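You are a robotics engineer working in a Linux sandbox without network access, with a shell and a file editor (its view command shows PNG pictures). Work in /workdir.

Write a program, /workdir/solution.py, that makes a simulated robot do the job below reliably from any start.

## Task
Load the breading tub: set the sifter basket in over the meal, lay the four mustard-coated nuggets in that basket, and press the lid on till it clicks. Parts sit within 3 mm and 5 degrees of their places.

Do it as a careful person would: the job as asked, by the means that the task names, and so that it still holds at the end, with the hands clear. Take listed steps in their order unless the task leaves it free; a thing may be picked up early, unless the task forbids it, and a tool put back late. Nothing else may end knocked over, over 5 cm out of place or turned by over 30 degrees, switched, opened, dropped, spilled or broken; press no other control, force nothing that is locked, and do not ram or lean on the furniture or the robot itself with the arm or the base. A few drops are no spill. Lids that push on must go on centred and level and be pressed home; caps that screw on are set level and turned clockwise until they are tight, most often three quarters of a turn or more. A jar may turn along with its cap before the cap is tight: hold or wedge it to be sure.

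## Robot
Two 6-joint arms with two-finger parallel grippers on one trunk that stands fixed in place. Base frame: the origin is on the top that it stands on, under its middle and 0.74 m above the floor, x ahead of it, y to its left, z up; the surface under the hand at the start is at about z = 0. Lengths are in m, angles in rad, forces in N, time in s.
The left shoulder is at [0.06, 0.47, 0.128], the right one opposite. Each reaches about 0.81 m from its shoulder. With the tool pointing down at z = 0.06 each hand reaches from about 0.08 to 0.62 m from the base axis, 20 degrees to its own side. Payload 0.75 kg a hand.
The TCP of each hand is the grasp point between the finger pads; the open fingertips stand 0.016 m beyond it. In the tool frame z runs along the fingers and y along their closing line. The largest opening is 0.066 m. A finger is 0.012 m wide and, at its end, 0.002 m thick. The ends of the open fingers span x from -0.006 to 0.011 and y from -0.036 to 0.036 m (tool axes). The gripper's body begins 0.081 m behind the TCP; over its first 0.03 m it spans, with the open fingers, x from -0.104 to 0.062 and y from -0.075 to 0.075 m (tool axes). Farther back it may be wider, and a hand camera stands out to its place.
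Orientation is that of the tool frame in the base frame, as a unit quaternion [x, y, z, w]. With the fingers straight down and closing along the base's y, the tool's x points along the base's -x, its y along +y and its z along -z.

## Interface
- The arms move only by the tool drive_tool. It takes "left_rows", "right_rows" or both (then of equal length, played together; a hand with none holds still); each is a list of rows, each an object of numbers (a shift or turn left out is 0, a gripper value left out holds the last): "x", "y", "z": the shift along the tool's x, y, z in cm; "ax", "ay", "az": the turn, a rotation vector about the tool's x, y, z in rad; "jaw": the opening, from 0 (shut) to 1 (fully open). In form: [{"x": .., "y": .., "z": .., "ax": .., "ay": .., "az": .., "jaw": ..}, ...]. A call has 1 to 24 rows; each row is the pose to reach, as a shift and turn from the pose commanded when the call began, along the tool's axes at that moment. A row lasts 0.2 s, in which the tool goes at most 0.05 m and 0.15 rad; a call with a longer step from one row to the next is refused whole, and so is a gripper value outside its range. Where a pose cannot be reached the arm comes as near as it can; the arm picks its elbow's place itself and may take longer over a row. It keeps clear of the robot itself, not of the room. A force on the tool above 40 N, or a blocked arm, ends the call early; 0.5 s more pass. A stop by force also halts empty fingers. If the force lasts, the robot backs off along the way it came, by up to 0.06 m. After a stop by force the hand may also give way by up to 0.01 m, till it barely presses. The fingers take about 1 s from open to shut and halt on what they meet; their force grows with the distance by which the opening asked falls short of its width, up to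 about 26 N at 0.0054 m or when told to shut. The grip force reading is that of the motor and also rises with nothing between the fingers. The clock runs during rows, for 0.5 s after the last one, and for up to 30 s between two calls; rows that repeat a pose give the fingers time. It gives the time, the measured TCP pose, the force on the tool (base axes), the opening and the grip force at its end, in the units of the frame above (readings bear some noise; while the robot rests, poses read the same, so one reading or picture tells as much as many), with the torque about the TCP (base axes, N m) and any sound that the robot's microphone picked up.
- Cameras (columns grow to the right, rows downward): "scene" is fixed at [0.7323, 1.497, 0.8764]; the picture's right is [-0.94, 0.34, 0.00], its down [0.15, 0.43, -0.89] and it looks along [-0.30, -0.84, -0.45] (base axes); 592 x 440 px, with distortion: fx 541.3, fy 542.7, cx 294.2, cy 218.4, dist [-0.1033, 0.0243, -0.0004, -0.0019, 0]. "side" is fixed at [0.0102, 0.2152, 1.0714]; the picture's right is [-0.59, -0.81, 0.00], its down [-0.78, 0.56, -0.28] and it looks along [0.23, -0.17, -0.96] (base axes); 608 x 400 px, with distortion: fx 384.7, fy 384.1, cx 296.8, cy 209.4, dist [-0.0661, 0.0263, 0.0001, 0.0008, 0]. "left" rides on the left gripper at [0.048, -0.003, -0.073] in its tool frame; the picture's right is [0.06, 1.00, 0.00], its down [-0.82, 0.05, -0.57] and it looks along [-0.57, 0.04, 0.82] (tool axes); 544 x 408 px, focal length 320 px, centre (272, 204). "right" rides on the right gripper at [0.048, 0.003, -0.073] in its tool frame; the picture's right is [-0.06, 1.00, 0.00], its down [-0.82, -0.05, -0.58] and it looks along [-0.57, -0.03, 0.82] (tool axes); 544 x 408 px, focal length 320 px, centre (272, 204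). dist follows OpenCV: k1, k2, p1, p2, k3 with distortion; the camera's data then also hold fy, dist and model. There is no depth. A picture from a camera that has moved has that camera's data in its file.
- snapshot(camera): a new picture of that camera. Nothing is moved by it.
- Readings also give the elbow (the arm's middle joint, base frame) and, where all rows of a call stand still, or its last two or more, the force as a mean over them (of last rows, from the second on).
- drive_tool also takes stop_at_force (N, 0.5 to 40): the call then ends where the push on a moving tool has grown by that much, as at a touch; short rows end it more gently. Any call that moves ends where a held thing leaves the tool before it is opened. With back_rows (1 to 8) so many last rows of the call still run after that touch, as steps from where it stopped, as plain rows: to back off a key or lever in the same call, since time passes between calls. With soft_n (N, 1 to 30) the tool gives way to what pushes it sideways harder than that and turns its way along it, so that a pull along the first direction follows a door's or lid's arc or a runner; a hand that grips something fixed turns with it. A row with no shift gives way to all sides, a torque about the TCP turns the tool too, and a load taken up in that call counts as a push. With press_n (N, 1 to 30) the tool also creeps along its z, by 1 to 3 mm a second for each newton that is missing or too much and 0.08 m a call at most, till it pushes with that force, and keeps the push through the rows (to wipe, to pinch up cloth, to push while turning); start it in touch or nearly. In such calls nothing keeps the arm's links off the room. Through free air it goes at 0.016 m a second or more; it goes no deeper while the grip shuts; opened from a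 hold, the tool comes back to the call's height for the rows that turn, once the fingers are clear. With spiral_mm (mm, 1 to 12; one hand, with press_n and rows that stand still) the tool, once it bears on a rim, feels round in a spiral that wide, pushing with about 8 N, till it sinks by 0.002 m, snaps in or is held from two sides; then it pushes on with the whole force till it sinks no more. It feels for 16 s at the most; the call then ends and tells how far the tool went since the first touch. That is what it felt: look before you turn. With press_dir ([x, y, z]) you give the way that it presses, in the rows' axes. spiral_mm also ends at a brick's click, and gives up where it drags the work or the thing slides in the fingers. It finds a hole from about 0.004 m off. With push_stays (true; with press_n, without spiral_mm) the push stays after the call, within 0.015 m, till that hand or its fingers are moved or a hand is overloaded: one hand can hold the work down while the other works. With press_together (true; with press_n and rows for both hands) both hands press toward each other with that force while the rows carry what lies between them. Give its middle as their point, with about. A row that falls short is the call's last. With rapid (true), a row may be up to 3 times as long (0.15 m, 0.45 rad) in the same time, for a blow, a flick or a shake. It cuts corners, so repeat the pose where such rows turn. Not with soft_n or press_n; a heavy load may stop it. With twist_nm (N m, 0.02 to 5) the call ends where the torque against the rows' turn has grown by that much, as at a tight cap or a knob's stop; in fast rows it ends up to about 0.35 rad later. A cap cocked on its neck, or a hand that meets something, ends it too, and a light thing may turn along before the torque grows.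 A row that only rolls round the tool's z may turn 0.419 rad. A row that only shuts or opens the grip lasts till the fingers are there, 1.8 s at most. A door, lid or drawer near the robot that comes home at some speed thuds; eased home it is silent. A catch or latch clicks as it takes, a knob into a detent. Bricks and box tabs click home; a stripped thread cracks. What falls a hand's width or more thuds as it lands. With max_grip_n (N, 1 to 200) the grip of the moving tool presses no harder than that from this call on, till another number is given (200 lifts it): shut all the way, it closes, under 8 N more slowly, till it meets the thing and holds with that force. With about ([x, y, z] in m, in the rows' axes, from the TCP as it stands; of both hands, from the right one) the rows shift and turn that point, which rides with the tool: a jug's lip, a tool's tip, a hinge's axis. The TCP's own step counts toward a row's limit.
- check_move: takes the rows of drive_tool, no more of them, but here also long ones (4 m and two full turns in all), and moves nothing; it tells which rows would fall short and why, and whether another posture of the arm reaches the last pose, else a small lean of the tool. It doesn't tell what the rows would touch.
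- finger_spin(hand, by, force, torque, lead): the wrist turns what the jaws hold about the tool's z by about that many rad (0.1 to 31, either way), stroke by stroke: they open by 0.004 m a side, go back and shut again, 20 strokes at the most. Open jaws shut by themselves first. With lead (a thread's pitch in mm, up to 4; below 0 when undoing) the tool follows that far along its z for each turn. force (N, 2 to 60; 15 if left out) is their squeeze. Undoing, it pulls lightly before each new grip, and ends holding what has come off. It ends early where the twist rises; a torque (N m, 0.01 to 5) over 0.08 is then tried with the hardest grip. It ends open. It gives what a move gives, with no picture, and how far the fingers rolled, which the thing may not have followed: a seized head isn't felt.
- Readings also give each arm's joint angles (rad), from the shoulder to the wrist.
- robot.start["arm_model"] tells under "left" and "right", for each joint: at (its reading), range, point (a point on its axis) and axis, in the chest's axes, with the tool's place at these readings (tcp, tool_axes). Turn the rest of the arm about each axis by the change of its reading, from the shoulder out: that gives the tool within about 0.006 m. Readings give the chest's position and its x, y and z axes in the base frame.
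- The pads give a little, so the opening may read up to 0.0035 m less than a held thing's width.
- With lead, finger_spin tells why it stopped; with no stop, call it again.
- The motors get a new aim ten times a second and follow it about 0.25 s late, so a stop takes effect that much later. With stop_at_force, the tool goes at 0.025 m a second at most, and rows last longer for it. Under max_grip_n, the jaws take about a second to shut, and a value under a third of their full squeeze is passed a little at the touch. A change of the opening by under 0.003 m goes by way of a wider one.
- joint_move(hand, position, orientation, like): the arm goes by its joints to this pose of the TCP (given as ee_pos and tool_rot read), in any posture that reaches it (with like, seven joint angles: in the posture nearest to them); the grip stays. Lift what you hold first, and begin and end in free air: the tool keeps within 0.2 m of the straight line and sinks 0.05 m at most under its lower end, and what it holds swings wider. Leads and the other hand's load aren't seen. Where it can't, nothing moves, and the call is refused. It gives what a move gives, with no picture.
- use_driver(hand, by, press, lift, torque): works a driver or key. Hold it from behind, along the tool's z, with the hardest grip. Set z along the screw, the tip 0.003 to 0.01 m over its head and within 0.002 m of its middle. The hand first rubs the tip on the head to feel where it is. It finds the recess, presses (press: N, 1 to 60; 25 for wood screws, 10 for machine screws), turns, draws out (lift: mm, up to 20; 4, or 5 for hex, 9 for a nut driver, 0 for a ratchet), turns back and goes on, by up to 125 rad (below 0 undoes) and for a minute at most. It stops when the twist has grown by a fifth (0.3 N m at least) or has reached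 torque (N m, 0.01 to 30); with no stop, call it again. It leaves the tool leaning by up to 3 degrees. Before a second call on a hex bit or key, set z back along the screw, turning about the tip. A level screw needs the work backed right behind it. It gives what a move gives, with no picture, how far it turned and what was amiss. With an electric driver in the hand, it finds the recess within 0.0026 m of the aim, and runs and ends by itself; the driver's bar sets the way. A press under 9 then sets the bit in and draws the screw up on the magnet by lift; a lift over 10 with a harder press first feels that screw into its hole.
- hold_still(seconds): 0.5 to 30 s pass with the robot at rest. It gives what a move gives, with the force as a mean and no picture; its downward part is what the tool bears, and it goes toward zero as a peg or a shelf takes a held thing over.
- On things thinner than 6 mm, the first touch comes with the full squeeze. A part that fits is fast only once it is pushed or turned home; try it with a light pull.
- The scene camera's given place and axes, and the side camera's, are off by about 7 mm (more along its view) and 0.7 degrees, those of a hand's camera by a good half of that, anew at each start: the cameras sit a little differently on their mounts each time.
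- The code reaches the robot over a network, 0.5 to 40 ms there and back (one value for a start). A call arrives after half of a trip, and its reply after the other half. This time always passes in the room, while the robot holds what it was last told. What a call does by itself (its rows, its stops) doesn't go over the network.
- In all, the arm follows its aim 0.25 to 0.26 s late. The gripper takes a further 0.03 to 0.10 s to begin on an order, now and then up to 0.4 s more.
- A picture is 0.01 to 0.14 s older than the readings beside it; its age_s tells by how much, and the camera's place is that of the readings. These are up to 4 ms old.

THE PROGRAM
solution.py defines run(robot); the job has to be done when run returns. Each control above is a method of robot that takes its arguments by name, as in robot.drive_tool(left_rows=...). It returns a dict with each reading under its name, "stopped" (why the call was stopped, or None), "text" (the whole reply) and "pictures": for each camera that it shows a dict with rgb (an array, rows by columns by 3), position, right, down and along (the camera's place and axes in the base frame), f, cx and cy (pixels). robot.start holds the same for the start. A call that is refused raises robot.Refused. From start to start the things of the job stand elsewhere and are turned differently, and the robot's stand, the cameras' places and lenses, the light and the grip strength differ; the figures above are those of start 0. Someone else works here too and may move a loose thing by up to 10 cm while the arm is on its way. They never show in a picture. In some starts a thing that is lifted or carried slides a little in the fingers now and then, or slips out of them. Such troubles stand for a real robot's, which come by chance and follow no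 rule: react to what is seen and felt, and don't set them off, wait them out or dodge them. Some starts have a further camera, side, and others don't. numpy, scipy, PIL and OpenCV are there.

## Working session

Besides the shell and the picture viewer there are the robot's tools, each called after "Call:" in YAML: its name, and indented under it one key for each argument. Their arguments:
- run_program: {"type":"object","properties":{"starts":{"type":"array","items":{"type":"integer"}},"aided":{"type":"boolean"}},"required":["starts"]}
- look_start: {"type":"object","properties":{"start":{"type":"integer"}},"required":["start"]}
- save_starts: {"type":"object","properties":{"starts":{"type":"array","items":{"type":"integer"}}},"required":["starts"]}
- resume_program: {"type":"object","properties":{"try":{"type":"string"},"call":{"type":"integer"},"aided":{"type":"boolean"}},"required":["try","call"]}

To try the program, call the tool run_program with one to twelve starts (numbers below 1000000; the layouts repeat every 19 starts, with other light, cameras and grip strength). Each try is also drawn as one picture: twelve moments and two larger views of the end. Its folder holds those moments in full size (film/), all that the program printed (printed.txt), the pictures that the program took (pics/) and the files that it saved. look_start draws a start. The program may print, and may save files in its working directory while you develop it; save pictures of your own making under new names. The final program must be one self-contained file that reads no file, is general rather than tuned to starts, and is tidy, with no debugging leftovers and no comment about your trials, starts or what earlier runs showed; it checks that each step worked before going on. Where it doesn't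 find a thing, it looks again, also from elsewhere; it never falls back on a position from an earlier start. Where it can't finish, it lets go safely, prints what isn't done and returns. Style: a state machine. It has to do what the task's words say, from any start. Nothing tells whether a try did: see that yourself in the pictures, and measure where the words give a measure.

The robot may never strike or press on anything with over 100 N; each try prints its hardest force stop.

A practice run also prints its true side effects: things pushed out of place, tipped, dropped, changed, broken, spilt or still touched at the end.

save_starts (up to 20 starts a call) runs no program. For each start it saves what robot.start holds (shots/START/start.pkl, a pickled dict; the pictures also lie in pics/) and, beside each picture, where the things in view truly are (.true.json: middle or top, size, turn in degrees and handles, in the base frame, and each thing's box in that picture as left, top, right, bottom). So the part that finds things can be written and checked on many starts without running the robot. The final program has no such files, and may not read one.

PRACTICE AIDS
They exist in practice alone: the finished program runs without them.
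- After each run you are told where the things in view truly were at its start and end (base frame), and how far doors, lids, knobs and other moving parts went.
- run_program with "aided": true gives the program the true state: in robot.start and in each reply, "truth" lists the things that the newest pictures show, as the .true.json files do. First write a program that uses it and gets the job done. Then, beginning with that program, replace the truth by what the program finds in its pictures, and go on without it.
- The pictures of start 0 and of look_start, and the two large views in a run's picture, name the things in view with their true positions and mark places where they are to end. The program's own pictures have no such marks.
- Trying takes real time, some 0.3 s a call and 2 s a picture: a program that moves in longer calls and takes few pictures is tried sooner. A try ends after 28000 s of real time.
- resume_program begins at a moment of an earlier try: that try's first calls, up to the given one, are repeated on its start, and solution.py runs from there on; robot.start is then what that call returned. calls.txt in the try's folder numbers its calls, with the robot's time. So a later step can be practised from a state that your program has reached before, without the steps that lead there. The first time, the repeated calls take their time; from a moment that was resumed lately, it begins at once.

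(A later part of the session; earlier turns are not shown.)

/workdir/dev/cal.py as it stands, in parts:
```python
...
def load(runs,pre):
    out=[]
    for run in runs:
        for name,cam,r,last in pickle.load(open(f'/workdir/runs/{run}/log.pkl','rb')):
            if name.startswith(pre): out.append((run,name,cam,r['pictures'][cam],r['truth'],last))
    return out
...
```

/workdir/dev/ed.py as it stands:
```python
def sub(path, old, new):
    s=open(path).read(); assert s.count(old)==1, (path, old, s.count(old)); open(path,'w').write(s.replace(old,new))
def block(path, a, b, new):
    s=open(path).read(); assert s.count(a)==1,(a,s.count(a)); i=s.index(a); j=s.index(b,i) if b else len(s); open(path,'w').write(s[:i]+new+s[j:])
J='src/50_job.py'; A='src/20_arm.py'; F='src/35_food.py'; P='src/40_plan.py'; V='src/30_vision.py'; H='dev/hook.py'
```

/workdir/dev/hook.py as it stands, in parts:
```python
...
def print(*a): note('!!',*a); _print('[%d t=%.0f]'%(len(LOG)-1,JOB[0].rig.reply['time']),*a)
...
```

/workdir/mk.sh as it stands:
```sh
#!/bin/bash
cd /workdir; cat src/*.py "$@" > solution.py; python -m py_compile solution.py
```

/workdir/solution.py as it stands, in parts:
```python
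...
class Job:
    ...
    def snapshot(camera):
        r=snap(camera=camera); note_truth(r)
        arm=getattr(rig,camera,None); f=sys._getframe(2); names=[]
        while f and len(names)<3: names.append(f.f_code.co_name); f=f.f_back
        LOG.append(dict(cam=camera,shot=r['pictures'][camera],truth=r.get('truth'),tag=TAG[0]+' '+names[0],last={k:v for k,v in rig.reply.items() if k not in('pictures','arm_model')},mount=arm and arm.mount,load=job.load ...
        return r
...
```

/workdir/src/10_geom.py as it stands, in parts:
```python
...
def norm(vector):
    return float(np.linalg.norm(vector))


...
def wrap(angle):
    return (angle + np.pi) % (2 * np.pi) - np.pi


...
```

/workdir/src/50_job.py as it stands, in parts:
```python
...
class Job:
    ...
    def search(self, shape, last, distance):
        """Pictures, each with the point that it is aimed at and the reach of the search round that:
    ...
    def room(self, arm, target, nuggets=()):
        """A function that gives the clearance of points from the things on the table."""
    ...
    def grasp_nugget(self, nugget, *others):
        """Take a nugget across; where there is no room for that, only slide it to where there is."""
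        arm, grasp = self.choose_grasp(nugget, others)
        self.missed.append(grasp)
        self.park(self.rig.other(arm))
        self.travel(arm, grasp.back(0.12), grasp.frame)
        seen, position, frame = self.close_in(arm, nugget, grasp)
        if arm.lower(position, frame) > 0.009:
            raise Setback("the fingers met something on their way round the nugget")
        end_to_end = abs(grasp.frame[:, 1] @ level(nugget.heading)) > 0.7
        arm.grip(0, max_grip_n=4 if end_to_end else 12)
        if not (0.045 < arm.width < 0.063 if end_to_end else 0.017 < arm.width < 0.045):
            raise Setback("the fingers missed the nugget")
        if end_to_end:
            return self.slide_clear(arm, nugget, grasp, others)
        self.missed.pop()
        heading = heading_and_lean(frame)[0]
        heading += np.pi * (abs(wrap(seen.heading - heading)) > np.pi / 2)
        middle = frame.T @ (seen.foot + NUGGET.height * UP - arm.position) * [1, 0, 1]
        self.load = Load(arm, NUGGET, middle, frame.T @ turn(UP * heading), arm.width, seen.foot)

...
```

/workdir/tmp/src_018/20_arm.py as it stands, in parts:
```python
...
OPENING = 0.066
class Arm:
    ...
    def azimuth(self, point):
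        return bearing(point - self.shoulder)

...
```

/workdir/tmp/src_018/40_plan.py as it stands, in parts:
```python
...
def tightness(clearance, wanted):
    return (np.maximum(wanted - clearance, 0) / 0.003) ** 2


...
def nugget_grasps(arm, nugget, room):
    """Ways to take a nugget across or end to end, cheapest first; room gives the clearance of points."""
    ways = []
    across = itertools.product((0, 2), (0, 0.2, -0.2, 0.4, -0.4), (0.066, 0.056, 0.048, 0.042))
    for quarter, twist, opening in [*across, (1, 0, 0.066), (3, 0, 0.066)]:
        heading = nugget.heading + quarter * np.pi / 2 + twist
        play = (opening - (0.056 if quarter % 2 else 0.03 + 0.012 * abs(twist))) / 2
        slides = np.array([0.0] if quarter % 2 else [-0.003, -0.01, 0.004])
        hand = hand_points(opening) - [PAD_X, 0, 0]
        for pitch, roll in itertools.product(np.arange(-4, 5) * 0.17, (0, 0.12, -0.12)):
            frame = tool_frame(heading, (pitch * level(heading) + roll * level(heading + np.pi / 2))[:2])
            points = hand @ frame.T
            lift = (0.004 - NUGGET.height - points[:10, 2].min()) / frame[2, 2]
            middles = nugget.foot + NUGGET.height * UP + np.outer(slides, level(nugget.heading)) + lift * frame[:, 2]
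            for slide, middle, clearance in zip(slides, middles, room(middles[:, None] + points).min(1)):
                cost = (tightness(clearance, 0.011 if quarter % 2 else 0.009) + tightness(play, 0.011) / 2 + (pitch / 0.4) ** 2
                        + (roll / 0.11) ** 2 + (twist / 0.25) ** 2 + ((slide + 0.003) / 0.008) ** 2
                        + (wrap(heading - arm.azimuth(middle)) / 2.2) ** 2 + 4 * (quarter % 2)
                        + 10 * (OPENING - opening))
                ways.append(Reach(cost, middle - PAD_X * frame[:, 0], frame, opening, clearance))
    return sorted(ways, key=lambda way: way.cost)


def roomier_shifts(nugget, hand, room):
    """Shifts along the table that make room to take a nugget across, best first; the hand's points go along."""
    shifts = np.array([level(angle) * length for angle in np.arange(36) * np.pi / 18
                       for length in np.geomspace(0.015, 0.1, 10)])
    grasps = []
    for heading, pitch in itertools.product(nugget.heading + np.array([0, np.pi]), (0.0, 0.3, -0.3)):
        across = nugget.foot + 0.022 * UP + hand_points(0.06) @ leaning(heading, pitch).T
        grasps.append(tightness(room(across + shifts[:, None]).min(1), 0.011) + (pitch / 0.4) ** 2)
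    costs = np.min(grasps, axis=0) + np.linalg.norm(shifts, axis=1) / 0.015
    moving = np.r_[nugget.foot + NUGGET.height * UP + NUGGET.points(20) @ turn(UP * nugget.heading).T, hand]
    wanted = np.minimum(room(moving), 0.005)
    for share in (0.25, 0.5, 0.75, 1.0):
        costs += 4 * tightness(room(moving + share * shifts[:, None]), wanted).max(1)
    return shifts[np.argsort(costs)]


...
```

```bash
cd /workdir && sed -n 112,200p runs/018_start60/trace.txt | cut -c1-170; python - <<'E'
import pickle
T=pickle.load(open('shots/3/start.pkl','rb'))
import json,glob
for f in sorted(glob.glob('shots/3/pics/*.true.json'))[:4]:
    for t in json.load(open(f)) if isinstance(json.load(open(f)),list) else json.load(open(f)).get('things',[]):
        print(f[-22:],{k:v for k,v in t.items() if k!='box'})
E
```

```text
   [57] lower right short 0.0 miss [ 0.1 -0.4 -0.6] [1.6 0.8 4.4]
ASSESS t=297 cpu 41
   [58] tub [ 395.5 -110.4    0.1] 0.78 ['basket'] [ 0.4 -0.6 -2.1] tilt 2.4 true [ 0. -1. 38.] 0 laid ['44@86 s1.16', '40@1 s1.05', '45@179 s0.99']
TAKE_NUGGET t=299 cpu 42
   [59] nuggets_outside ['[ 485.5 -282.5] -105 s1.27']
   [59] dish [ 366.5 -355. ] 0 s0.52
   [60] nuggets_outside ['[ 480.5 -281.5] -100 s1.85']
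   [60] refit [ 359. -355.] 1 s0.41
   [60] grasp right [ 480.7 -279.7   25.6] head 170 lean [-10.8  -5.1] open 66 clear 4.0 cost 14.3
   [61] close_in ['[ 482.5 -282.5] -95 s1.06']
   [62] close_in ['[ 479.5 -281.5] -95 s1.07']
   [62] lower right short 0.0 miss [-1.2 -0.5  0.3] [2.1 1.8 1.6]
   [62] grip right 54.5 6.3
   [62] slide [ 6.3 17.4  0. ]
TAKE_NUGGET t=335 cpu 47
   [63] nuggets_outside ['[ 487. -272.] -105 s1.33']
   [63] dish [ 366.5 -353.5] 0 s0.55
   [64] nuggets_outside ['[ 482. -271.] -110 s1.83']
   [64] refit [ 359.  -353.5] 0 s0.38
   [64] grasp right [ 484.8 -264.7   24.6] head -133 lean [-5.   4.7] open 66 clear 5.6 cost 7.4
   [65] close_in ['[ 484. -273.] -105 s1.10']
   [66] close_in ['[ 481. -272.] -105 s1.01']
   [66] lower right short 2.7 miss [0.5 0.3 2.7] [-7.5 -2.4  0.9]
   [66] grip right 25.7 7.1
LAY_NUGGET t=377 cpu 53
!! LAY_NUGGET: the nugget has slipped out
RECOVER t=377 cpu 53
ASSESS t=384 cpu 53
   [67] tub [ 395.4 -110.1    0.2] 0.80 ['basket'] [ 0.4 -0.6 -2. ] tilt 2.1 true [ 0. -1. 38.] 0 laid ['44@86 s1.17', '40@1 s1.07', '45@179 s0.99']
TAKE_NUGGET t=393 cpu 53
   [68] nuggets_outside ['[ 484. -269.] -105 s1.39']
   [68] dish [ 368. -355.] -2 s0.52
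   [69] nuggets_outside ['[ 480. -268.] -100 s1.52']
   [69] refit [ 362.  -353.5] -2 s0.37
   [69] grasp right [ 481.7 -261.3   24.6] head -123 lean [-5.8  3.7] open 66 clear 2.0 cost 11.3
   [70] close_in ['[ 481. -270.] -100 s1.11']
   [71] close_in ['[ 478. -269.] -100 s1.01']
   [71] lower right short 0.0 miss [-0.4 -1.4  0.3] [1.4 0.7 3.7]
   [71] grip right 39.4 9.8
LAY_NUGGET t=426 cpu 59
   [72] look_past_nugget ['[17. -4.] -7 s0.58']
   [72] place [  2.8 -26.9  43.3] head -104 lean [ 7.3 16.9] open 50 clear 5.4 cost 5.5
   [73] look_past_nugget []
   [73] lay_nugget basket [ 393.7 -114.1   37.4] tilt 2.7 s0.82 n169
   [73] place [  2.1 -26.7  43.1] head -102 lean [ 7.3 16.6] open 50 clear 5.3 cost 5.6
   [74] look_past_nugget []
   [74] follow [ 391.3 -114.1   38. ] tilt 2.7 s0.73 n133
   [74] place [  1.5 -26.5  42.9] head -101 lean [ 7.2 16.5] open 50 clear 5.3 cost 5.6
   [74] lower right short 14.2 miss [ 2.7 -0.2 14.2] [-1.3 -2.2 11.7]
ASSESS t=448 cpu 62
   [75] tub [ 397.3 -107.7    0.3] 0.77 ['basket'] [ 1.9  2.9 -2.1] tilt 2.3 true [ 1.  2. 38.] 0 laid ['44@86 s1.15', '40@1 s1.05', '45@179 s0.98', '52@-99 s0.75']
TAKE_BASKET t=455 cpu 63
   [76] watch_tub basket [ 401.8 -114.5   38. ] tilt 0.7 s0.84 n319
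   [76] watched [ 400.2 -117.9    0. ] tilt 0.7 27
   [77] take_round basket [ 398.3 -105.4   38.7] tilt 2.3 s0.83 n259
   [78] take_round basket [ 395.5 -106.1   38.4] tilt 2.4 s0.79 n223
   [78] lower right short 0.0 miss [ 0.2 -0.3  0.1] [0.8 1.2 2.5]
   [78] grip right 22.6 32.1
SET_BASKET t=482 cpu 67
   [79] basket seen [ 2.1  2.7 38.1] tilt 0.1 s0.85 true [ 2.  2. 38.] 0
   [80] basket seen [-0.3  0.9 52.9] tilt 0.5 s0.83 true [ 0.  0. 52.] 0
   [81] basket seen [-0.9 -1.1 43.2] tilt 0.3 s0.89 true [-1. -2. 43.] 0
   [82] basket seen [-0.7 -1.4 45.2] tilt 0.1 s0.84 true [-1. -2. 45.] 0
   [83] basket seen [ 0.3  0.1 45.8] tilt 0.4 s0.86 true [ 0. -1. 45.] 1
   [84] basket seen [-2.1  0.2 40.7] tilt 0.1 s0.85 true [-3. -1. 40.] 0
   [85] basket seen [-0.2  1.5 39.7] tilt 0.2 s0.85 true [ 0.  0. 40.] 0
   [86] basket seen [ 1.   1.2 43.9] tilt 0.5 s0.87 true [ 1.  0. 43.] 1
   [87] basket seen [ 1.  -0.4 42.8] tilt 0.2 s0.86 true [ 1. -1. 42.] 0
   [88] basket seen [-0.5 -0.4 41.9] tilt 0.0 s0.86 true [-1. -1. 41.] 0
   [89] basket seen [-0.6  1.1 39.9] tilt 0.2 s0.84 true [-1.  0. 39.] 0
ASSESS t=502 cpu 70
   [90] tub [ 397.3 -108.2    0.6] 0.76 ['basket'] [-0.1  0.8 -2.2] tilt 2.0 true [-1.  0. 38.] 0 laid ['44@86 s1.17', '40@1 s1.07', '45@179 s0.99', '52@-99 s0.75']
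TAKE_LID t=507 cpu 71
   [91] locate lid [319.9 426.5   8.8] tilt 3.4 s1.00 n120
   [92] take_round lid [321.  412.6  12.7] tilt 6.6 s1.00 n72
   [93] take_round lid [317.2 412.1   9.1] tilt 6.2 s1.00 n70
   [93] lower left short 0.0 miss [ 2.2 -1.   1.6] [-3.  -0.5  9.3]
   [93] grip left 32.0 33.1
SET_LID t=528 cpu 72
   [94] watch_tub basket [ 397.9 -106.9   45.4] tilt 2.1 s0.71 n333
   [94] watched [ 399.4 -107.4    7.4] tilt 2.1 24
   [95] lid seen [ 10.4  14.2 134. ] tilt 4.3 s0.95 true [ 11.  12. 126.] 4
   [96] lid seen [  0.6  -0.4 107.9] tilt 0.1 s0.93 true [  1.   0. 106.] 0
   [97] lid seen [  1.6   0.5 102. ] tilt 0.4 s0.85 true [  2.   1. 100.] 0
   [98] lid seen [  2.5   0.5 102.4] tilt 0.8 s0.85 true [ 3.  1. 99.] 1
   [99] lid seen [  0.7  -1.4 101.3] tilt 0.2 s0.86 true [ 1. -1. 99.] 0
   [100] lid seen [ 1.  -0.3 95.3] tilt 0.1 s0.88 true [ 2.  0. 93.] 0
   [101] lid seen [ 1.8 -1.7 86.8] tilt 0.2 s0.93 true [ 2. -1. 85.] 0
PRESS_LID t=560 cpu 84
ics/000_left.true.json {'name': 'breading tub', 'centre': [0.386, -0.116, 0.046], 'size': [0.181, 0.181, 0.092], 'yaw': 73.0, 'tilt': 0, 'foot_top_z': [0.0, 0.092]}
ics/000_left.true.json {'name': 'sifter basket', 'centre': [0.363, 0.121, 0.032], 'size': [0.165, 0.165, 0.048], 'yaw': 164.0, 'tilt': 0, 'foot_top_z': [0.008, 0.056]}
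ics/000_left.true.json {'name': 'mustard-coated catfish nugget', 'centre': [0.29, -0.283, 0.016], 'size': [0.036, 0.06, 0.021], 'yaw': 58.0, 'tilt': 0, 'foot_top_z': [0.005, 0.026]}
ics/000_left.true.json {'name': 'mustard-coated catfish nugget', 'centre': [0.294, -0.361, 0.016], 'size': [0.036, 0.06, 0.021], 'yaw': 0.0, 'tilt': 0, 'foot_top_z': [0.005, 0.026]}
ics/000_left.true.json {'name': 'mustard-coated catfish nugget', 'centre': [0.383, -0.487, 0.011], 'size': [0.036, 0.06, 0.021], 'yaw': 7.0, 'tilt': 0, 'foot_top_z': [0.0, 0.021]}
ics/000_left.true.json {'name': 'mustard-coated catfish nugget', 'centre': [0.475, -0.284, 0.011], 'size': [0.036, 0.06, 0.021], 'yaw': 172.0, 'tilt': 0, 'foot_top_z': [0.0, 0.021]}
ics/000_left.true.json {'name': 'breading tub lid', 'centre': [0.313, 0.417, 0.026], 'size': [0.195, 0.195, 0.04], 'yaw': 141.0, 'tilt': 4, 'foot_top_z': [-0.002, 0.054]}
ics/000_left.true.json {'name': 'square glass dish', 'centre': [0.355, -0.355, 0.014], 'size': [0.21, 0.21, 0.028], 'yaw': -90.0, 'tilt': 0, 'foot_top_z': [0.0, 0.028]}
ics/000_left.true.json {'name': 'green drying board', 'centre': [0.359, 0.241, 0.004], 'size': [0.41, 0.215, 0.008], 'yaw': -91.0, 'tilt': 0, 'foot_top_z': [0.0, 0.008]}
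ics/000_left.true.json {'name': 'breading tub leaflet', 'centre': [0.615, -0.095, 0.133], 'size': [0.42, 0.193, 0.265], 'yaw': -90.0, 'tilt': 0, 'foot_top_z': [0.0, 0.265]}
cs/000_right.true.json {'name': 'breading tub', 'centre': [0.386, -0.116, 0.046], 'size': [0.181, 0.181, 0.092], 'yaw': 73.0, 'tilt': 0, 'foot_top_z': [0.0, 0.092]}
cs/000_right.true.json {'name': 'sifter basket', 'centre': [0.363, 0.121, 0.032], 'size': [0.165, 0.165, 0.048], 'yaw': 164.0, 'tilt': 0, 'foot_top_z': [0.008, 0.056]}
cs/000_right.true.json {'name': 'mustard-coated catfish nugget', 'centre': [0.29, -0.283, 0.016], 'size': [0.036, 0.06, 0.021], 'yaw': 58.0, 'tilt': 0, 'foot_top_z': [0.005, 0.026]}
cs/000_right.true.json {'name': 'mustard-coated catfish nugget', 'centre': [0.294, -0.361, 0.016], 'size': [0.036, 0.06, 0.021], 'yaw': 0.0, 'tilt': 0, 'foot_top_z': [0.005, 0.026]}
cs/000_right.true.json {'name': 'mustard-coated catfish nugget', 'centre': [0.383, -0.487, 0.011], 'size': [0.036, 0.06, 0.021], 'yaw': 7.0, 'tilt': 0, 'foot_top_z': [0.0, 0.021]}
cs/000_right.true.json {'name': 'mustard-coated catfish nugget', 'centre': [0.475, -0.284, 0.011], 'size': [0.036, 0.06, 0.021], 'yaw': 172.0, 'tilt': 0, 'foot_top_z': [0.0, 0.021]}
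cs/000_right.true.json {'name': 'breading tub lid', 'centre': [0.313, 0.417, 0.026], 'size': [0.195, 0.195, 0.04], 'yaw': 141.0, 'tilt': 4, 'foot_top_z': [-0.002, 0.054]}
cs/000_right.true.json {'name': 'square glass dish', 'centre': [0.355, -0.355, 0.014], 'size': [0.21, 0.21, 0.028], 'yaw': -90.0, 'tilt': 0, 'foot_top_z': [0.0, 0.028]}
cs/000_right.true.json {'name': 'green drying board', 'centre': [0.359, 0.241, 0.004], 'size': [0.41, 0.215, 0.008], 'yaw': -91.0, 'tilt': 0, 'foot_top_z': [0.0, 0.008]}
cs/000_right.true.json {'name': 'breading tub leaflet', 'centre': [0.615, -0.095, 0.133], 'size': [0.42, 0.193, 0.265], 'yaw': -90.0, 'tilt': 0, 'foot_top_z': [0.0, 0.265]}
cs/000_scene.true.json {'name': 'breading tub', 'centre': [0.386, -0.116, 0.046], 'size': [0.181, 0.181, 0.092], 'yaw': 73.0, 'tilt': 0, 'foot_top_z': [0.0, 0.092]}
cs/000_scene.true.json {'name': 'sifter basket', 'centre': [0.363, 0.121, 0.032], 'size': [0.165, 0.165, 0.048], 'yaw': 164.0, 'tilt': 0, 'foot_top_z': [0.008, 0.056]}
cs/000_scene.true.json {'name': 'mustard-coated catfish nugget', 'centre': [0.29, -0.283, 0.016], 'size': [0.036, 0.06, 0.021], 'yaw': 58.0, 'tilt': 0, 'foot_top_z': [0.005, 0.026]}
cs/000_scene.true.json {'name': 'mustard-coated catfish nugget', 'centre': [0.294, -0.361, 0.016], 'size': [0.036, 0.06, 0.021], 'yaw': 0.0, 'tilt': 0, 'foot_top_z': [0.005, 0.026]}
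cs/000_scene.true.json {'name': 'mustard-coated catfish nugget', 'centre': [0.383, -0.487, 0.011], 'size': [0.036, 0.06, 0.021], 'yaw': 7.0, 'tilt': 0, 'foot_top_z': [0.0, 0.021]}
cs/000_scene.true.json {'name': 'mustard-coated catfish nugget', 'centre': [0.475, -0.284, 0.011], 'size': [0.036, 0.06, 0.021], 'yaw': 172.0, 'tilt': 0, 'foot_top_z': [0.0, 0.021]}
cs/000_scene.true.json {'name': 'breading tub lid', 'centre': [0.313, 0.417, 0.026], 'size': [0.195, 0.195, 0.04], 'yaw': 141.0, 'tilt': 4, 'foot_top_z': [-0.002, 0.054]}
cs/000_scene.true.json {'name': 'square glass dish', 'centre': [0.355, -0.355, 0.014], 'size': [0.21, 0.21, 0.028], 'yaw': -90.0, 'tilt': 0, 'foot_top_z': [0.0, 0.028]}
cs/000_scene.true.json {'name': 'green drying board', 'centre': [0.359, 0.241, 0.004], 'size': [0.41, 0.215, 0.008], 'yaw': -91.0, 'tilt': 0, 'foot_top_z': [0.0, 0.008]}
cs/000_scene.true.json {'name': 'breading tub leaflet', 'centre': [0.615, -0.095, 0.133], 'size': [0.42, 0.193, 0.265], 'yaw': -90.0, 'tilt': 0, 'foot_top_z': [0.0, 0.265]}
ics/000_side.true.json {'name': 'breading tub', 'centre': [0.386, -0.116, 0.046], 'size': [0.181, 0.181, 0.092], 'yaw': 73.0, 'tilt': 0, 'foot_top_z': [0.0, 0.092]}
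ics/000_side.true.json {'name': 'sifter basket', 'centre': [0.363, 0.121, 0.032], 'size': [0.165, 0.165, 0.048], 'yaw': 164.0, 'tilt': 0, 'foot_top_z': [0.008, 0.056]}
ics/000_side.true.json {'name': 'mustard-coated catfish nugget', 'centre': [0.29, -0.283, 0.016], 'size': [0.036, 0.06, 0.021], 'yaw': 58.0, 'tilt': 0, 'foot_top_z': [0.005, 0.026]}
ics/000_side.true.json {'name': 'mustard-coated catfish nugget', 'centre': [0.294, -0.361, 0.016], 'size': [0.036, 0.06, 0.021], 'yaw': 0.0, 'tilt': 0, 'foot_top_z': [0.005, 0.026]}
ics/000_side.true.json {'name': 'mustard-coated catfish nugget', 'centre': [0.383, -0.487, 0.011], 'size': [0.036, 0.06, 0.021], 'yaw': 7.0, 'tilt': 0, 'foot_top_z': [0.0, 0.021]}
ics/000_side.true.json {'name': 'mustard-coated catfish nugget', 'centre': [0.475, -0.284, 0.011], 'size': [0.036, 0.06, 0.021], 'yaw': 172.0, 'tilt': 0, 'foot_top_z': [0.0, 0.021]}
ics/000_side.true.json {'name': 'breading tub lid', 'centre': [0.313, 0.417, 0.026], 'size': [0.195, 0.195, 0.04], 'yaw': 141.0, 'tilt': 4, 'foot_top_z': [-0.002, 0.054]}
ics/000_side.true.json {'name': 'square glass dish', 'centre': [0.355, -0.355, 0.014], 'size': [0.21, 0.21, 0.028], 'yaw': -90.0, 'tilt': 0, 'foot_top_z': [0.0, 0.028]}
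ics/000_side.true.json {'name': 'green drying board', 'centre': [0.359, 0.241, 0.004], 'size': [0.41, 0.215, 0.008], 'yaw': -91.0, 'tilt': 0, 'foot_top_z': [0.0, 0.008]}
ics/000_side.true.json {'name': 'breading tub leaflet', 'centre': [0.615, -0.095, 0.133], 'size': [0.42, 0.193, 0.265], 'yaw': -90.0, 'tilt': 0, 'foot_top_z': [0.0, 0.265]}
```

```bash
cd /workdir && cat > dev/x1.py <<'E'
import numpy as np
from scipy.spatial.transform import Rotation
np.set_printoptions(precision=1,suppress=True,linewidth=200)
def run(robot):
    r=robot.start
    R=Rotation.from_quat(r['right_tool_rot']).as_matrix()
    def rep(r,tag):
        s=robot.snapshot(camera='right')
        n=[t for t in s['truth'] if 'nugget' in t['name'] and t['centre'][0]>0.45]
        print(tag,np.array(r['right_ee_pos'])*1e3,'w %.1f f %.1f'%(r['right_width']*1e3,r['right_gripper_force']),r['right_wrist_force'],r['stopped'],[(t['centre'],t['yaw'],t['tilt']) for t in n])
    rep(dict(r,stopped=None),'start')
    r=robot.drive_tool(right_rows=[{'jaw':0}]*3,max_grip_n=4); rep(r,'grip')
    for k in range(5):
        d=R.T@np.array([0,0.012,0])*100
        r=robot.drive_tool(right_rows=[dict(x=d[0]*i/3,y=d[1]*i/3,z=d[2]*i/3) for i in (1,2,3)]); rep(r,'slide')
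E
cp dev/x1.py solution.py
```

```text
(no output)
```

Call:
resume_program:
  try: "021_start79"
  call: 301
  aided: true

```text
start 79: the program ran to its end; ended at 459 s after 13 calls; force stops 0; side effects: nugget is still touched; picture: runs/022_start79/film.png
truly, at the start (base frame, m): breading tub middle [0.386, -0.116, 0.046], turned 73.0 degrees; sifter basket middle [0.363, 0.121, 0.032], turned 164.0 degrees; mustard-coated catfish nugget middle [0.29, -0.283, 0.016], turned 58.0 degrees; mustard-coated catfish nugget middle [0.294, -0.361, 0.016], turned 0.0 degrees; mustard-coated catfish nugget middle [0.383, -0.486, 0.011], turned 7.0 degrees; mustard-coated catfish nugget middle [0.475, -0.284, 0.011], turned 172.0 degrees; breading tub lid middle [0.312, 0.417, 0.026], turned 141.0 degrees; square glass dish middle [0.355, -0.355, 0.014], turned -90.0 degrees; green drying board middle [0.359, 0.241, 0.004], turned -91.0 degrees; breading tub leaflet middle [0.615, -0.095, 0.133], turned -90.0 degrees
truly, at the end (base frame, m): breading tub middle [0.382, -0.117, 0.046], turned 71.0 degrees; sifter basket middle [0.381, -0.12, 0.062], turned 105.0 degrees; mustard-coated catfish nugget middle [0.38, -0.077, 0.053], turned 152.0 degrees; mustard-coated catfish nugget middle [0.309, -0.41, 0.016], turned -2.0 degrees; mustard-coated catfish nugget middle [0.325, -0.121, 0.064], turned 127.0 degrees; mustard-coated catfish nugget middle [0.475, -0.237, 0.01], turned 171.0 degrees; breading tub lid middle [0.312, 0.417, 0.026], turned 141.0 degrees; square glass dish middle [0.355, -0.355, 0.014], turned -90.0 degrees; breading tub leaflet middle [0.615, -0.095, 0.133], turned -90.0 degrees; green drying board middle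 [0.359, 0.241, 0.004], turned -91.0 degrees
start [ 475.8 -279.1   27. ] w 66.0 f 0.1 [1.3, 0.7, 2.0] None [([0.475, -0.284, 0.011], 172.0, 0)]
grip [ 474.9 -279.2   26.4] w 52.8 f 5.6 [1.4, 0.2, 4.4] None [([0.474, -0.287, 0.011], 171.0, 0)]
slide [ 474.8 -275.1   26.3] w 52.2 f 3.8 [-7.4, -6.3, 4.7] None [([0.474, -0.284, 0.01], 171.0, 0)]
slide [ 476.1 -263.1   26.3] w 52.0 f 3.2 [-7.4, -6.5, 4.7] None [([0.475, -0.272, 0.01], 171.0, 0)]
slide [ 476.5 -250.8   26.3] w 52.0 f 4.1 [-7.8, -6.4, 4.0] None [([0.475, -0.26, 0.01], 171.0, 0)]
slide [ 476.4 -239.9   26.5] w 51.8 f 3.1 [-8.2, -7.4, 4.8] None [([0.475, -0.25, 0.01], 171.0, 0)]
slide [ 475.9 -226.9   26.3] w 52.0 f 2.3 [-8.2, -5.5, 4.5] None [([0.475, -0.237, 0.01], 171.0, 0)]
```

```bash
cd /workdir && cat > dev/s1.py <<'E'
import re,glob,sys
rows=[]
for f in sorted(glob.glob('runs/0*/trace.txt')):
    if int(f[5:8])<int(sys.argv[1]): continue
    L=open(f).read().split('\n'); cur=None; state=''
    for l in L:
        if re.match('[A-Z_]+ t=',l): state=l.split()[0]
        m=re.search(r'grasp (\w+) .* head (-?\d+) lean \[(.*)\] open (\d+) clear (\S+) cost (\S+)',l)
        if m: cur=dict(run=f[5:-10],state=state,open=int(m[4]),clear=float(m[5]),cost=float(m[6]),lean=m[3],out='?',short=None,w=None); rows.append(cur); continue
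        if cur is None: continue
        m=re.search(r'lower \w+ short (\S+)',l)
        if m and cur['short'] is None and state.startswith('TAKE'): cur['short']=float(m[1])
        m=re.search(r'grip \w+ (\S+)',l)
        if m and cur['w'] is None: cur['w']=float(m[1])
        if l.startswith('!!') and cur['out']=='?': cur['out']=l[3:70]; cur=None
        elif l.startswith('ASSESS') or (l.startswith('TAKE_NUGGET') and cur['w']): cur['out']='ok'; cur=None
rows=[r for r in rows if r['state']=='TAKE_NUGGET' and r['short'] is not None]
print(len(rows))
for r in sorted(rows,key=lambda r:r['clear']):
    if r['clear']<6.5 or r['out']!='ok': print(r['run'],r['open'],r['clear'],r['cost'],r['short'],r['w'],r['out'])
import collections
print(collections.Counter((r['open'],r['out']=='ok') for r in rows))
E
python dev/s1.py 14
```

```text
131
021_start79 42 -3.8 22.9 15.7 None TAKE_NUGGET: the fingers met something on their way round the nugge
021_start79 56 -1.6 18.4 13.9 None TAKE_NUGGET: the fingers met something on their way round the nugge
021_start79 56 -0.4 21.8 13.8 None TAKE_NUGGET: the fingers met something on their way round the nugge
021_start79 48 0.1 14.8 15.3 None TAKE_NUGGET: the fingers met something on their way round the nugge
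021_start79 66 0.7 26.6 0.0 54.8 TAKE_NUGGET: the right hand was stopped in row 5 (right hand): the 
017_start45 42 1.4 9.6 0.0 32.7 ok
018_start60 66 2.0 11.3 0.0 39.4 ok
021_start79 66 2.2 23.1 0.0 38.4 LAY_NUGGET: the right hand was stopped in row 5 (right hand): the h
016_start43 66 3.1 11.9 0.0 58.5 ok
021_start79 66 3.5 15.1 0.0 54.5 TAKE_NUGGET: the right hand was stopped in row 5 (right hand): the 
018_start60 66 4.0 14.3 0.0 54.5 ok
021_start79 42 4.0 12.8 15.8 None TAKE_NUGGET: the fingers met something on their way round the nugge
017_start65 42 4.2 6.8 0.0 34.0 ok
021_start79 48 4.2 7.0 0.0 35.0 ok
018_start58 42 4.5 7.6 0.0 32.6 TAKE_NUGGET: the right hand was stopped in row 2 (right hand): the 
018_start71 42 4.6 7.8 0.0 33.3 ok
014_start39 42 4.8 6.9 0.0 32.4 ok
021_start77 42 4.8 6.9 0.0 33.1 ok
017_start56 66 4.9 4.7 0.0 33.9 ok
018_start58 56 5.2 7.4 0.0 30.8 ok
018_start60 56 5.2 7.4 0.0 34.6 ok
016_start72 66 5.4 8.8 0.0 59.3 ok
017_start57 48 5.5 8.1 0.0 35.5 ok
018_start67 48 5.5 3.3 0.0 33.8 ok
018_start60 66 5.6 7.4 2.7 25.7 LAY_NUGGET: the nugget has slipped out
019_start58 42 5.6 7.1 0.0 34.8 ok
021_start79 66 5.6 16.1 0.0 32.2 ok
014_start53 48 5.7 4.0 0.0 32.4 ok
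016_start72 48 5.8 3.2 0.0 30.5 ok
021_start77 48 5.8 6.1 0.0 34.4 ok
014_start39 48 5.9 5.8 0.0 33.8 ok
016_start50 42 5.9 6.1 0.0 36.7 ok
017_start65 48 5.9 1.6 0.0 34.2 ok
019_start58 56 5.9 7.3 0.0 38.0 ok
017_start61 48 6.2 2.3 0.0 34.5 ok
014_start53 66 6.3 7.8 0.0 55.7 ok
018_start70 56 7.4 5.6 0.0 28.9 LAY_NUGGET: the right hand was stopped in row 4 (right hand): the h
016_start45 56 8.0 0.3 0.0 33.6 Not done: lay 1 more nugget(s) in it; press the lid on
016_start43 66 8.8 1.0 0.0 33.7 LAY_NUGGET: the basket isn't where it was
018_start70 48 8.9 4.3 0.0 0.1 TAKE_NUGGET: the fingers missed the nugget
016_start45 66 13.3 0.8 0.0 33.7 LAY_NUGGET: the basket isn't where it was
017_start45 66 13.6 6.4 21.4 None TAKE_NUGGET: the fingers met something on their way round the nugge
021_start77 66 17.5 0.0 0.0 33.9 LAY_NUGGET: the left hand was stopped in row 5 (left hand): the hel
016_start40 66 33.6 0.3 0.0 33.3 LAY_NUGGET: the basket isn't where it was
Counter({(66, True): 68, (48, True): 17, (56, True): 15, (42, True): 13, (66, False): 9, (56, False): 4, (42, False): 3, (48, False): 2})
```

```bash
cd /workdir && cat > dev/x1.py <<'E'
import numpy as np
from scipy.spatial.transform import Rotation
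np.set_printoptions(precision=1,suppress=True,linewidth=200)
def run(robot):
    r=robot.start
    R=Rotation.from_quat(r['right_tool_rot']).as_matrix()
    def rep(r,tag):
        s=robot.snapshot(camera='right')
        n=[t for t in s['truth'] if 'nugget' in t['name'] and t['centre'][0]>0.45]
        print(tag,np.array(r['right_ee_pos'])*1e3,'w %.1f f %.1f'%(r['right_width']*1e3,r['right_gripper_force']),r['stopped'],[(t['centre'],t['yaw'],t['tilt']) for t in n])
    for N,sign in ((4,1),(3,-1),(6,1),(8,-1),(4,1),(6,-1)):
        r=robot.drive_tool(right_rows=[{'jaw':0}]*3,max_grip_n=N); rep(r,'grip %d'%N)
        d=R.T@np.array([0,sign*0.045,0.001*sign])*100
        r=robot.drive_tool(right_rows=[dict(x=d[0]*i/7,y=d[1]*i/7,z=d[2]*i/7) for i in range(1,8)]); rep(r,'slide')
        r=robot.drive_tool(right_rows=[{'jaw':1}]*3)
E
cp dev/x1.py solution.py
```

```text
(no output)
```

Call:
resume_program:
  try: "021_start79"
  call: 301
  aided: true

```text
start 79: the program ran to its end; ended at 491 s after 30 calls; force stops 0; side effects: none; picture: runs/023_start79/film.png
truly, at the start (base frame, m): breading tub middle [0.386, -0.116, 0.046], turned 73.0 degrees; sifter basket middle [0.363, 0.121, 0.032], turned 164.0 degrees; mustard-coated catfish nugget middle [0.29, -0.283, 0.016], turned 58.0 degrees; mustard-coated catfish nugget middle [0.294, -0.361, 0.016], turned 0.0 degrees; mustard-coated catfish nugget middle [0.383, -0.486, 0.011], turned 7.0 degrees; mustard-coated catfish nugget middle [0.475, -0.284, 0.011], turned 172.0 degrees; breading tub lid middle [0.312, 0.417, 0.026], turned 141.0 degrees; square glass dish middle [0.355, -0.355, 0.014], turned -90.0 degrees; green drying board middle [0.359, 0.241, 0.004], turned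 -91.0 degrees; breading tub leaflet middle [0.615, -0.095, 0.133], turned -90.0 degrees
truly, at the end (base frame, m): breading tub middle [0.382, -0.117, 0.046], turned 71.0 degrees; sifter basket middle [0.381, -0.12, 0.062], turned 105.0 degrees; mustard-coated catfish nugget middle [0.38, -0.077, 0.053], turned 152.0 degrees; mustard-coated catfish nugget middle [0.308, -0.41, 0.016], turned -2.0 degrees; mustard-coated catfish nugget middle [0.325, -0.121, 0.064], turned 127.0 degrees; mustard-coated catfish nugget middle [0.475, -0.284, 0.011], turned 159.0 degrees; breading tub lid middle [0.312, 0.417, 0.026], turned 141.0 degrees; square glass dish middle [0.355, -0.355, 0.014], turned -90.0 degrees; breading tub leaflet middle [0.615, -0.095, 0.133], turned -90.0 degrees; green drying board middle [0.359, 0.241, 0.004], turned -91.0 degrees
grip 4 [ 474.7 -278.5   26.3] w 52.7 f 6.6 None [([0.474, -0.287, 0.011], 172.0, 0)]
slide [ 475.4 -239.9   26.4] w 51.8 f 2.4 None [([0.475, -0.25, 0.011], 172.0, 0)]
grip 3 [ 474.3 -235.9   26.5] w 51.7 f 3.3 None [([0.474, -0.245, 0.011], 172.0, 1)]
slide [ 473.  -267.6   26.9] w 51.5 f 3.7 None [([0.473, -0.276, 0.011], 172.0, 2)]
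grip 6 [ 473.6 -277.1   23.2] w 54.8 f 6.9 None [([0.472, -0.284, 0.011], 169.0, 0)]
slide [ 475.1 -241.1   26.1] w 51.3 f 4.5 None [([0.473, -0.251, 0.012], 167.0, 3)]
grip 8 [ 473.4 -237.4   24.6] w 53.7 f 7.3 None [([0.472, -0.246, 0.011], 165.0, 0)]
slide [ 474.  -270.1   24.4] w 54.0 f 7.6 None [([0.472, -0.278, 0.011], 165.0, 1)]
grip 4 [ 475.  -277.4   22.6] w 55.3 f 4.9 None [([0.472, -0.284, 0.011], 166.0, 0)]
slide [ 475.3 -240.9   25.7] w 50.4 f 5.2 None [([0.472, -0.251, 0.011], 165.0, 1)]
grip 6 [ 474.  -236.6   26.2] w 51.3 f 5.7 None [([0.473, -0.246, 0.011], 162.0, 1)]
slide [ 473.7 -268.4   26.5] w 51.3 f 5.9 None [([0.473, -0.277, 0.011], 163.0, 2)]
```

```bash
cd /workdir && ./mk.sh && (python dev/g1.py 0 1 2 3 4 5 6 7 8 9 > tmp/g_a0.txt & python dev/g1.py 10 11 12 13 14 15 16 17 18 > tmp/g_a1.txt; wait) ; cat tmp/g_a0.txt tmp/g_a1.txt | cut -c1-230
python - <<'E'
exec(open('dev/ed.py').read())
sub(P,"""                cost = (tightness(clearance, 0.011 if quarter % 2 else 0.009) + tightness(play, 0.011) / 2 + (pitch / 0.4) ** 2
                        + (roll / 0.11) ** 2 + (twist / 0.25) ** 2 + ((slide + 0.003) / 0.008) ** 2
                        + (wrap(heading - arm.azimuth(middle)) / 2.2) ** 2 + 4 * (quarter % 2)
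                        + 10 * (OPENING - opening))""",
"""                cost = (tightness(clearance, 0.009) + 3 * tightness(clearance, 0.005) + tightness(play, 0.011) / 2
                        + (pitch / 0.4) ** 2 + (roll / 0.11) ** 2 + (twist / 0.25) ** 2 + ((slide + 0.003) / 0.008) ** 2
                        + (wrap(heading - arm.azimuth(middle)) / 2.2) ** 2 + 4.5 * (quarter % 2)
                        + 10 * (OPENING - opening))""")
sub(P,"tightness(room(across + shifts[:, None]).min(1), 0.011) + (pitch / 0.4) ** 2)","tightness(room(across + shifts[:, None]).min(1), 0.016) + (pitch / 0.3) ** 2)")
sub(P,"np.linalg.norm(shifts, axis=1) / 0.015","np.linalg.norm(shifts, axis=1) / 0.02")
sub(J,"max_grip_n=4 if end_to_end","max_grip_n=6 if end_to_end")
E
./mk.sh && (python dev/g1.py 0 1 2 3 4 5 6 7 8 9 > tmp/g_b0.txt & python dev/g1.py 10 11 12 13 14 15 16 17 18 > tmp/g_b1.txt; wait) ; echo; cat tmp/g_b0.txt tmp/g_b1.txt | cut -c1-230
```

```text
0  | [ 430. -318.] r x o56 cl5.5 c6.9 lean21 n0
0  | [ 323. -421.] r x o48 cl7.9 c3.7 lean12 n0
1  | [ 491. -277.] r x o56 cl7.0 c5.0 lean10 n0
1  | [ 401. -121.] r END o66 cl10.4 c6.5 lean10 n0 slide [11. 10.] | [ 412. -111.] r x o42 cl3.0 c8.1 lean12 n0
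2  | [ 229. -341.] r END o66 cl8.9 c6.9 lean10 n1 slide [-35.   0.] | [ 194. -341.] r x o56 cl12.2 c0.2 lean0 n1
3  | [ 290. -283.] r x o48 cl6.3 c5.2 lean21 n0
3  | [ 475. -284.] r END o66 cl3.1 c15.9 lean12 n0 slide [ 6. 17.] | [ 481. -267.] r x o56 cl2.7 c9.3 lean12 n0
5  | [ 326. -225.] r END o66 cl2.1 c16.4 lean12 n0 slide [-81.   0.] | [ 245. -225.] r x o66 cl8.1 c1.1 lean19 n0
6  | [ 178. -388.] r END o66 cl11.2 c6.3 lean10 n1 slide [-33.  57.] | [ 145. -331.] r x o66 cl9.8 c0.9 lean19 n2
7  | [ 235. -319.] r END o66 cl8.5 c7.1 lean10 n0 slide [-43.   0.] | [ 192. -319.] r x o66 cl9.4 c0.1 lean0 n1
7  | [ 490. -232.] r END o66 cl12.5 c6.4 lean10 n0 slide [11. 10.] | [ 501. -222.] r x o42 cl8.0 c2.0 lean0 n0
8  | [ 442. -329.] r x o42 cl3.4 c7.7 lean12 n0
9  | [ 365. -380.] r END o66 cl9.6 c6.9 lean10 n0 slide [10. 27.] | [ 375. -353.] r x o56 cl12.4 c0.1 lean0 n0
9  | [ 260. -178.] r END o66 cl8.8 c7.6 lean19 n0 slide [-30.  17.] | [ 230. -161.] r x o66 cl9.7 c0.8 lean19 n0
10  | [ 281. -354.] r END o66 cl8.5 c8.8 lean21 n0 slide [22. 18.] | [ 303. -336.] r x o56 cl8.8 c0.5 lean0 n0
10  | [ 499. -348.] r x o48 cl5.9 c3.9 lean12 n0
12  | [ 175. -354.] r x o48 cl5.6 c7.1 lean7 n1
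13  | [ 283. -108.] r END o66 cl11.3 c6.4 lean10 n0 slide [-62. -22.] | [ 221. -130.] r x o66 cl8.8 c0.9 lean19 n0
13  | [ 221. -324.] r x o56 cl6.3 c6.2 lean21 n1
13  | [ 325. -386.] r x o48 cl5.9 c5.4 lean21 n0
14  | [ 295. -286.] r x o48 cl5.9 c5.2 lean21 n0
15  | [ 447. -385.] r x o48 cl5.1 c4.5 lean12 n0
15  | [ 179. -447.] r END o66 cl4.8 c12.4 lean21 n1 slide [ 17. -98.] | [ 196. -545.] r x o66 cl15.9 c1.5 lean19 n2
16  | [ 380. -442.] r x o42 cl6.4 c5.1 lean21 n0
17  | [ 469. -473.] r END o66 cl8.9 c6.9 lean10 n0 slide [ -0. -35.] | [ 469. -508.] r x o56 cl10.4 c0.6 lean10 n0
18  | [ 177. -283.] r END o66 cl12.0 c6.5 lean10 n1 slide [-34.  -6.] | [ 143. -289.] r x o66 cl8.9 c0.0 lean0 n1
18  | [ 181. -150.] r x o66 cl8.0 c4.7 lean7 n0
18  | [ 367. -233.] r x o42 cl5.9 c3.0 lean10 n0
18  | [ 443. -295.] r x o48 cl5.6 c4.2 lean0 n0

0  | [ 430. -318.] r x o56 cl5.5 c6.9 lean21 n0
0  | [ 323. -421.] r x o48 cl7.9 c3.7 lean12 n0
1  | [ 491. -277.] r x o56 cl7.0 c5.0 lean10 n0
1  | [ 401. -121.] r END o66 cl10.4 c6.9 lean10 n0 slide [11. 10.] | [ 412. -111.] r x o42 cl3.0 c9.5 lean12 n0
2  | [ 229. -341.] r END o66 cl8.9 c6.9 lean10 n1 slide [-42.   7.] | [ 187. -334.] r x o66 cl14.5 c0.1 lean0 n1
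3  | [ 290. -283.] r x o48 cl6.3 c5.2 lean21 n0
3  | [ 475. -284.] r END o66 cl3.1 c14.6 lean12 n0 slide [ 6. 17.] | [ 481. -267.] r x o56 cl2.7 c11.1 lean12 n0
5  | [ 326. -225.] r END o66 cl2.1 c16.2 lean12 n0 slide [-100.    0.] | [ 226. -225.] r x o66 cl12.4 c1.1 lean10 n0
6  | [ 178. -388.] r END o66 cl11.2 c6.8 lean10 n1 slide [-40.  70.] | [ 138. -318.] r x o66 cl13.6 c0.3 lean10 n2
7  | [ 235. -319.] r END o66 cl8.5 c6.9 lean10 n0 slide [-52.   9.] | [ 183. -310.] r x o66 cl16.0 c0.1 lean0 n1
7  | [ 490. -232.] r END o66 cl12.5 c6.9 lean10 n0 slide [11. 10.] | [ 501. -222.] r x o42 cl8.0 c2.0 lean0 n0
8  | [ 442. -329.] r END o66 cl6.4 c7.6 lean10 n0 slide [10. 11.] | [ 452. -318.] r x o42 cl7.7 c2.2 lean0 n0
9  | [ 365. -380.] r END o66 cl8.5 c7.0 lean0 n0 slide [12. 33.] | [ 377. -347.] r x o66 cl13.6 c0.0 lean0 n0
9  | [ 260. -178.] r END o66 cl8.8 c7.6 lean19 n0 slide [-37.  22.] | [ 223. -156.] r x o66 cl10.7 c0.3 lean10 n0
10  | [ 281. -354.] r END o66 cl7.1 c8.4 lean12 n0 slide [34. 41.] | [ 315. -313.] r x o66 cl15.6 c0.4 lean0 n0
10  | [ 499. -348.] r x o48 cl5.9 c3.9 lean12 n0
12  | [ 175. -354.] r x o48 cl5.6 c7.1 lean7 n1
13  | [ 283. -108.] r END o66 cl11.3 c6.9 lean10 n0 slide [-94. -34.] | [ 189. -142.] r x o66 cl11.8 c0.4 lean10 n0
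13  | [ 221. -324.] r x o56 cl6.3 c6.2 lean21 n1
13  | [ 325. -386.] r x o48 cl5.9 c5.4 lean21 n0
14  | [ 295. -286.] r x o48 cl5.9 c5.2 lean21 n0
15  | [ 447. -385.] r x o48 cl5.1 c4.5 lean12 n0
15  | [ 179. -447.] r END o66 cl4.8 c10.6 lean21 n1 slide [ 17. -98.] | [ 196. -545.] r x o66 cl15.9 c1.5 lean19 n2
16  | [ 380. -442.] r x o42 cl6.4 c5.1 lean21 n0
17  | [ 469. -473.] r END o66 cl8.9 c6.9 lean10 n0 slide [ -7. -42.] | [ 462. -515.] r x o66 cl11.7 c0.5 lean10 n0
18  | [ 177. -283.] r END o66 cl8.0 c6.9 lean0 n1 slide [-43.   0.] | [ 134. -283.] r x o66 cl16.0 c0.0 lean0 n1
18  | [ 181. -150.] r x o66 cl8.0 c4.7 lean7 n0
18  | [ 367. -233.] r x o42 cl5.9 c3.0 lean10 n0
18  | [ 443. -295.] r x o48 cl5.6 c4.2 lean0 n0
```

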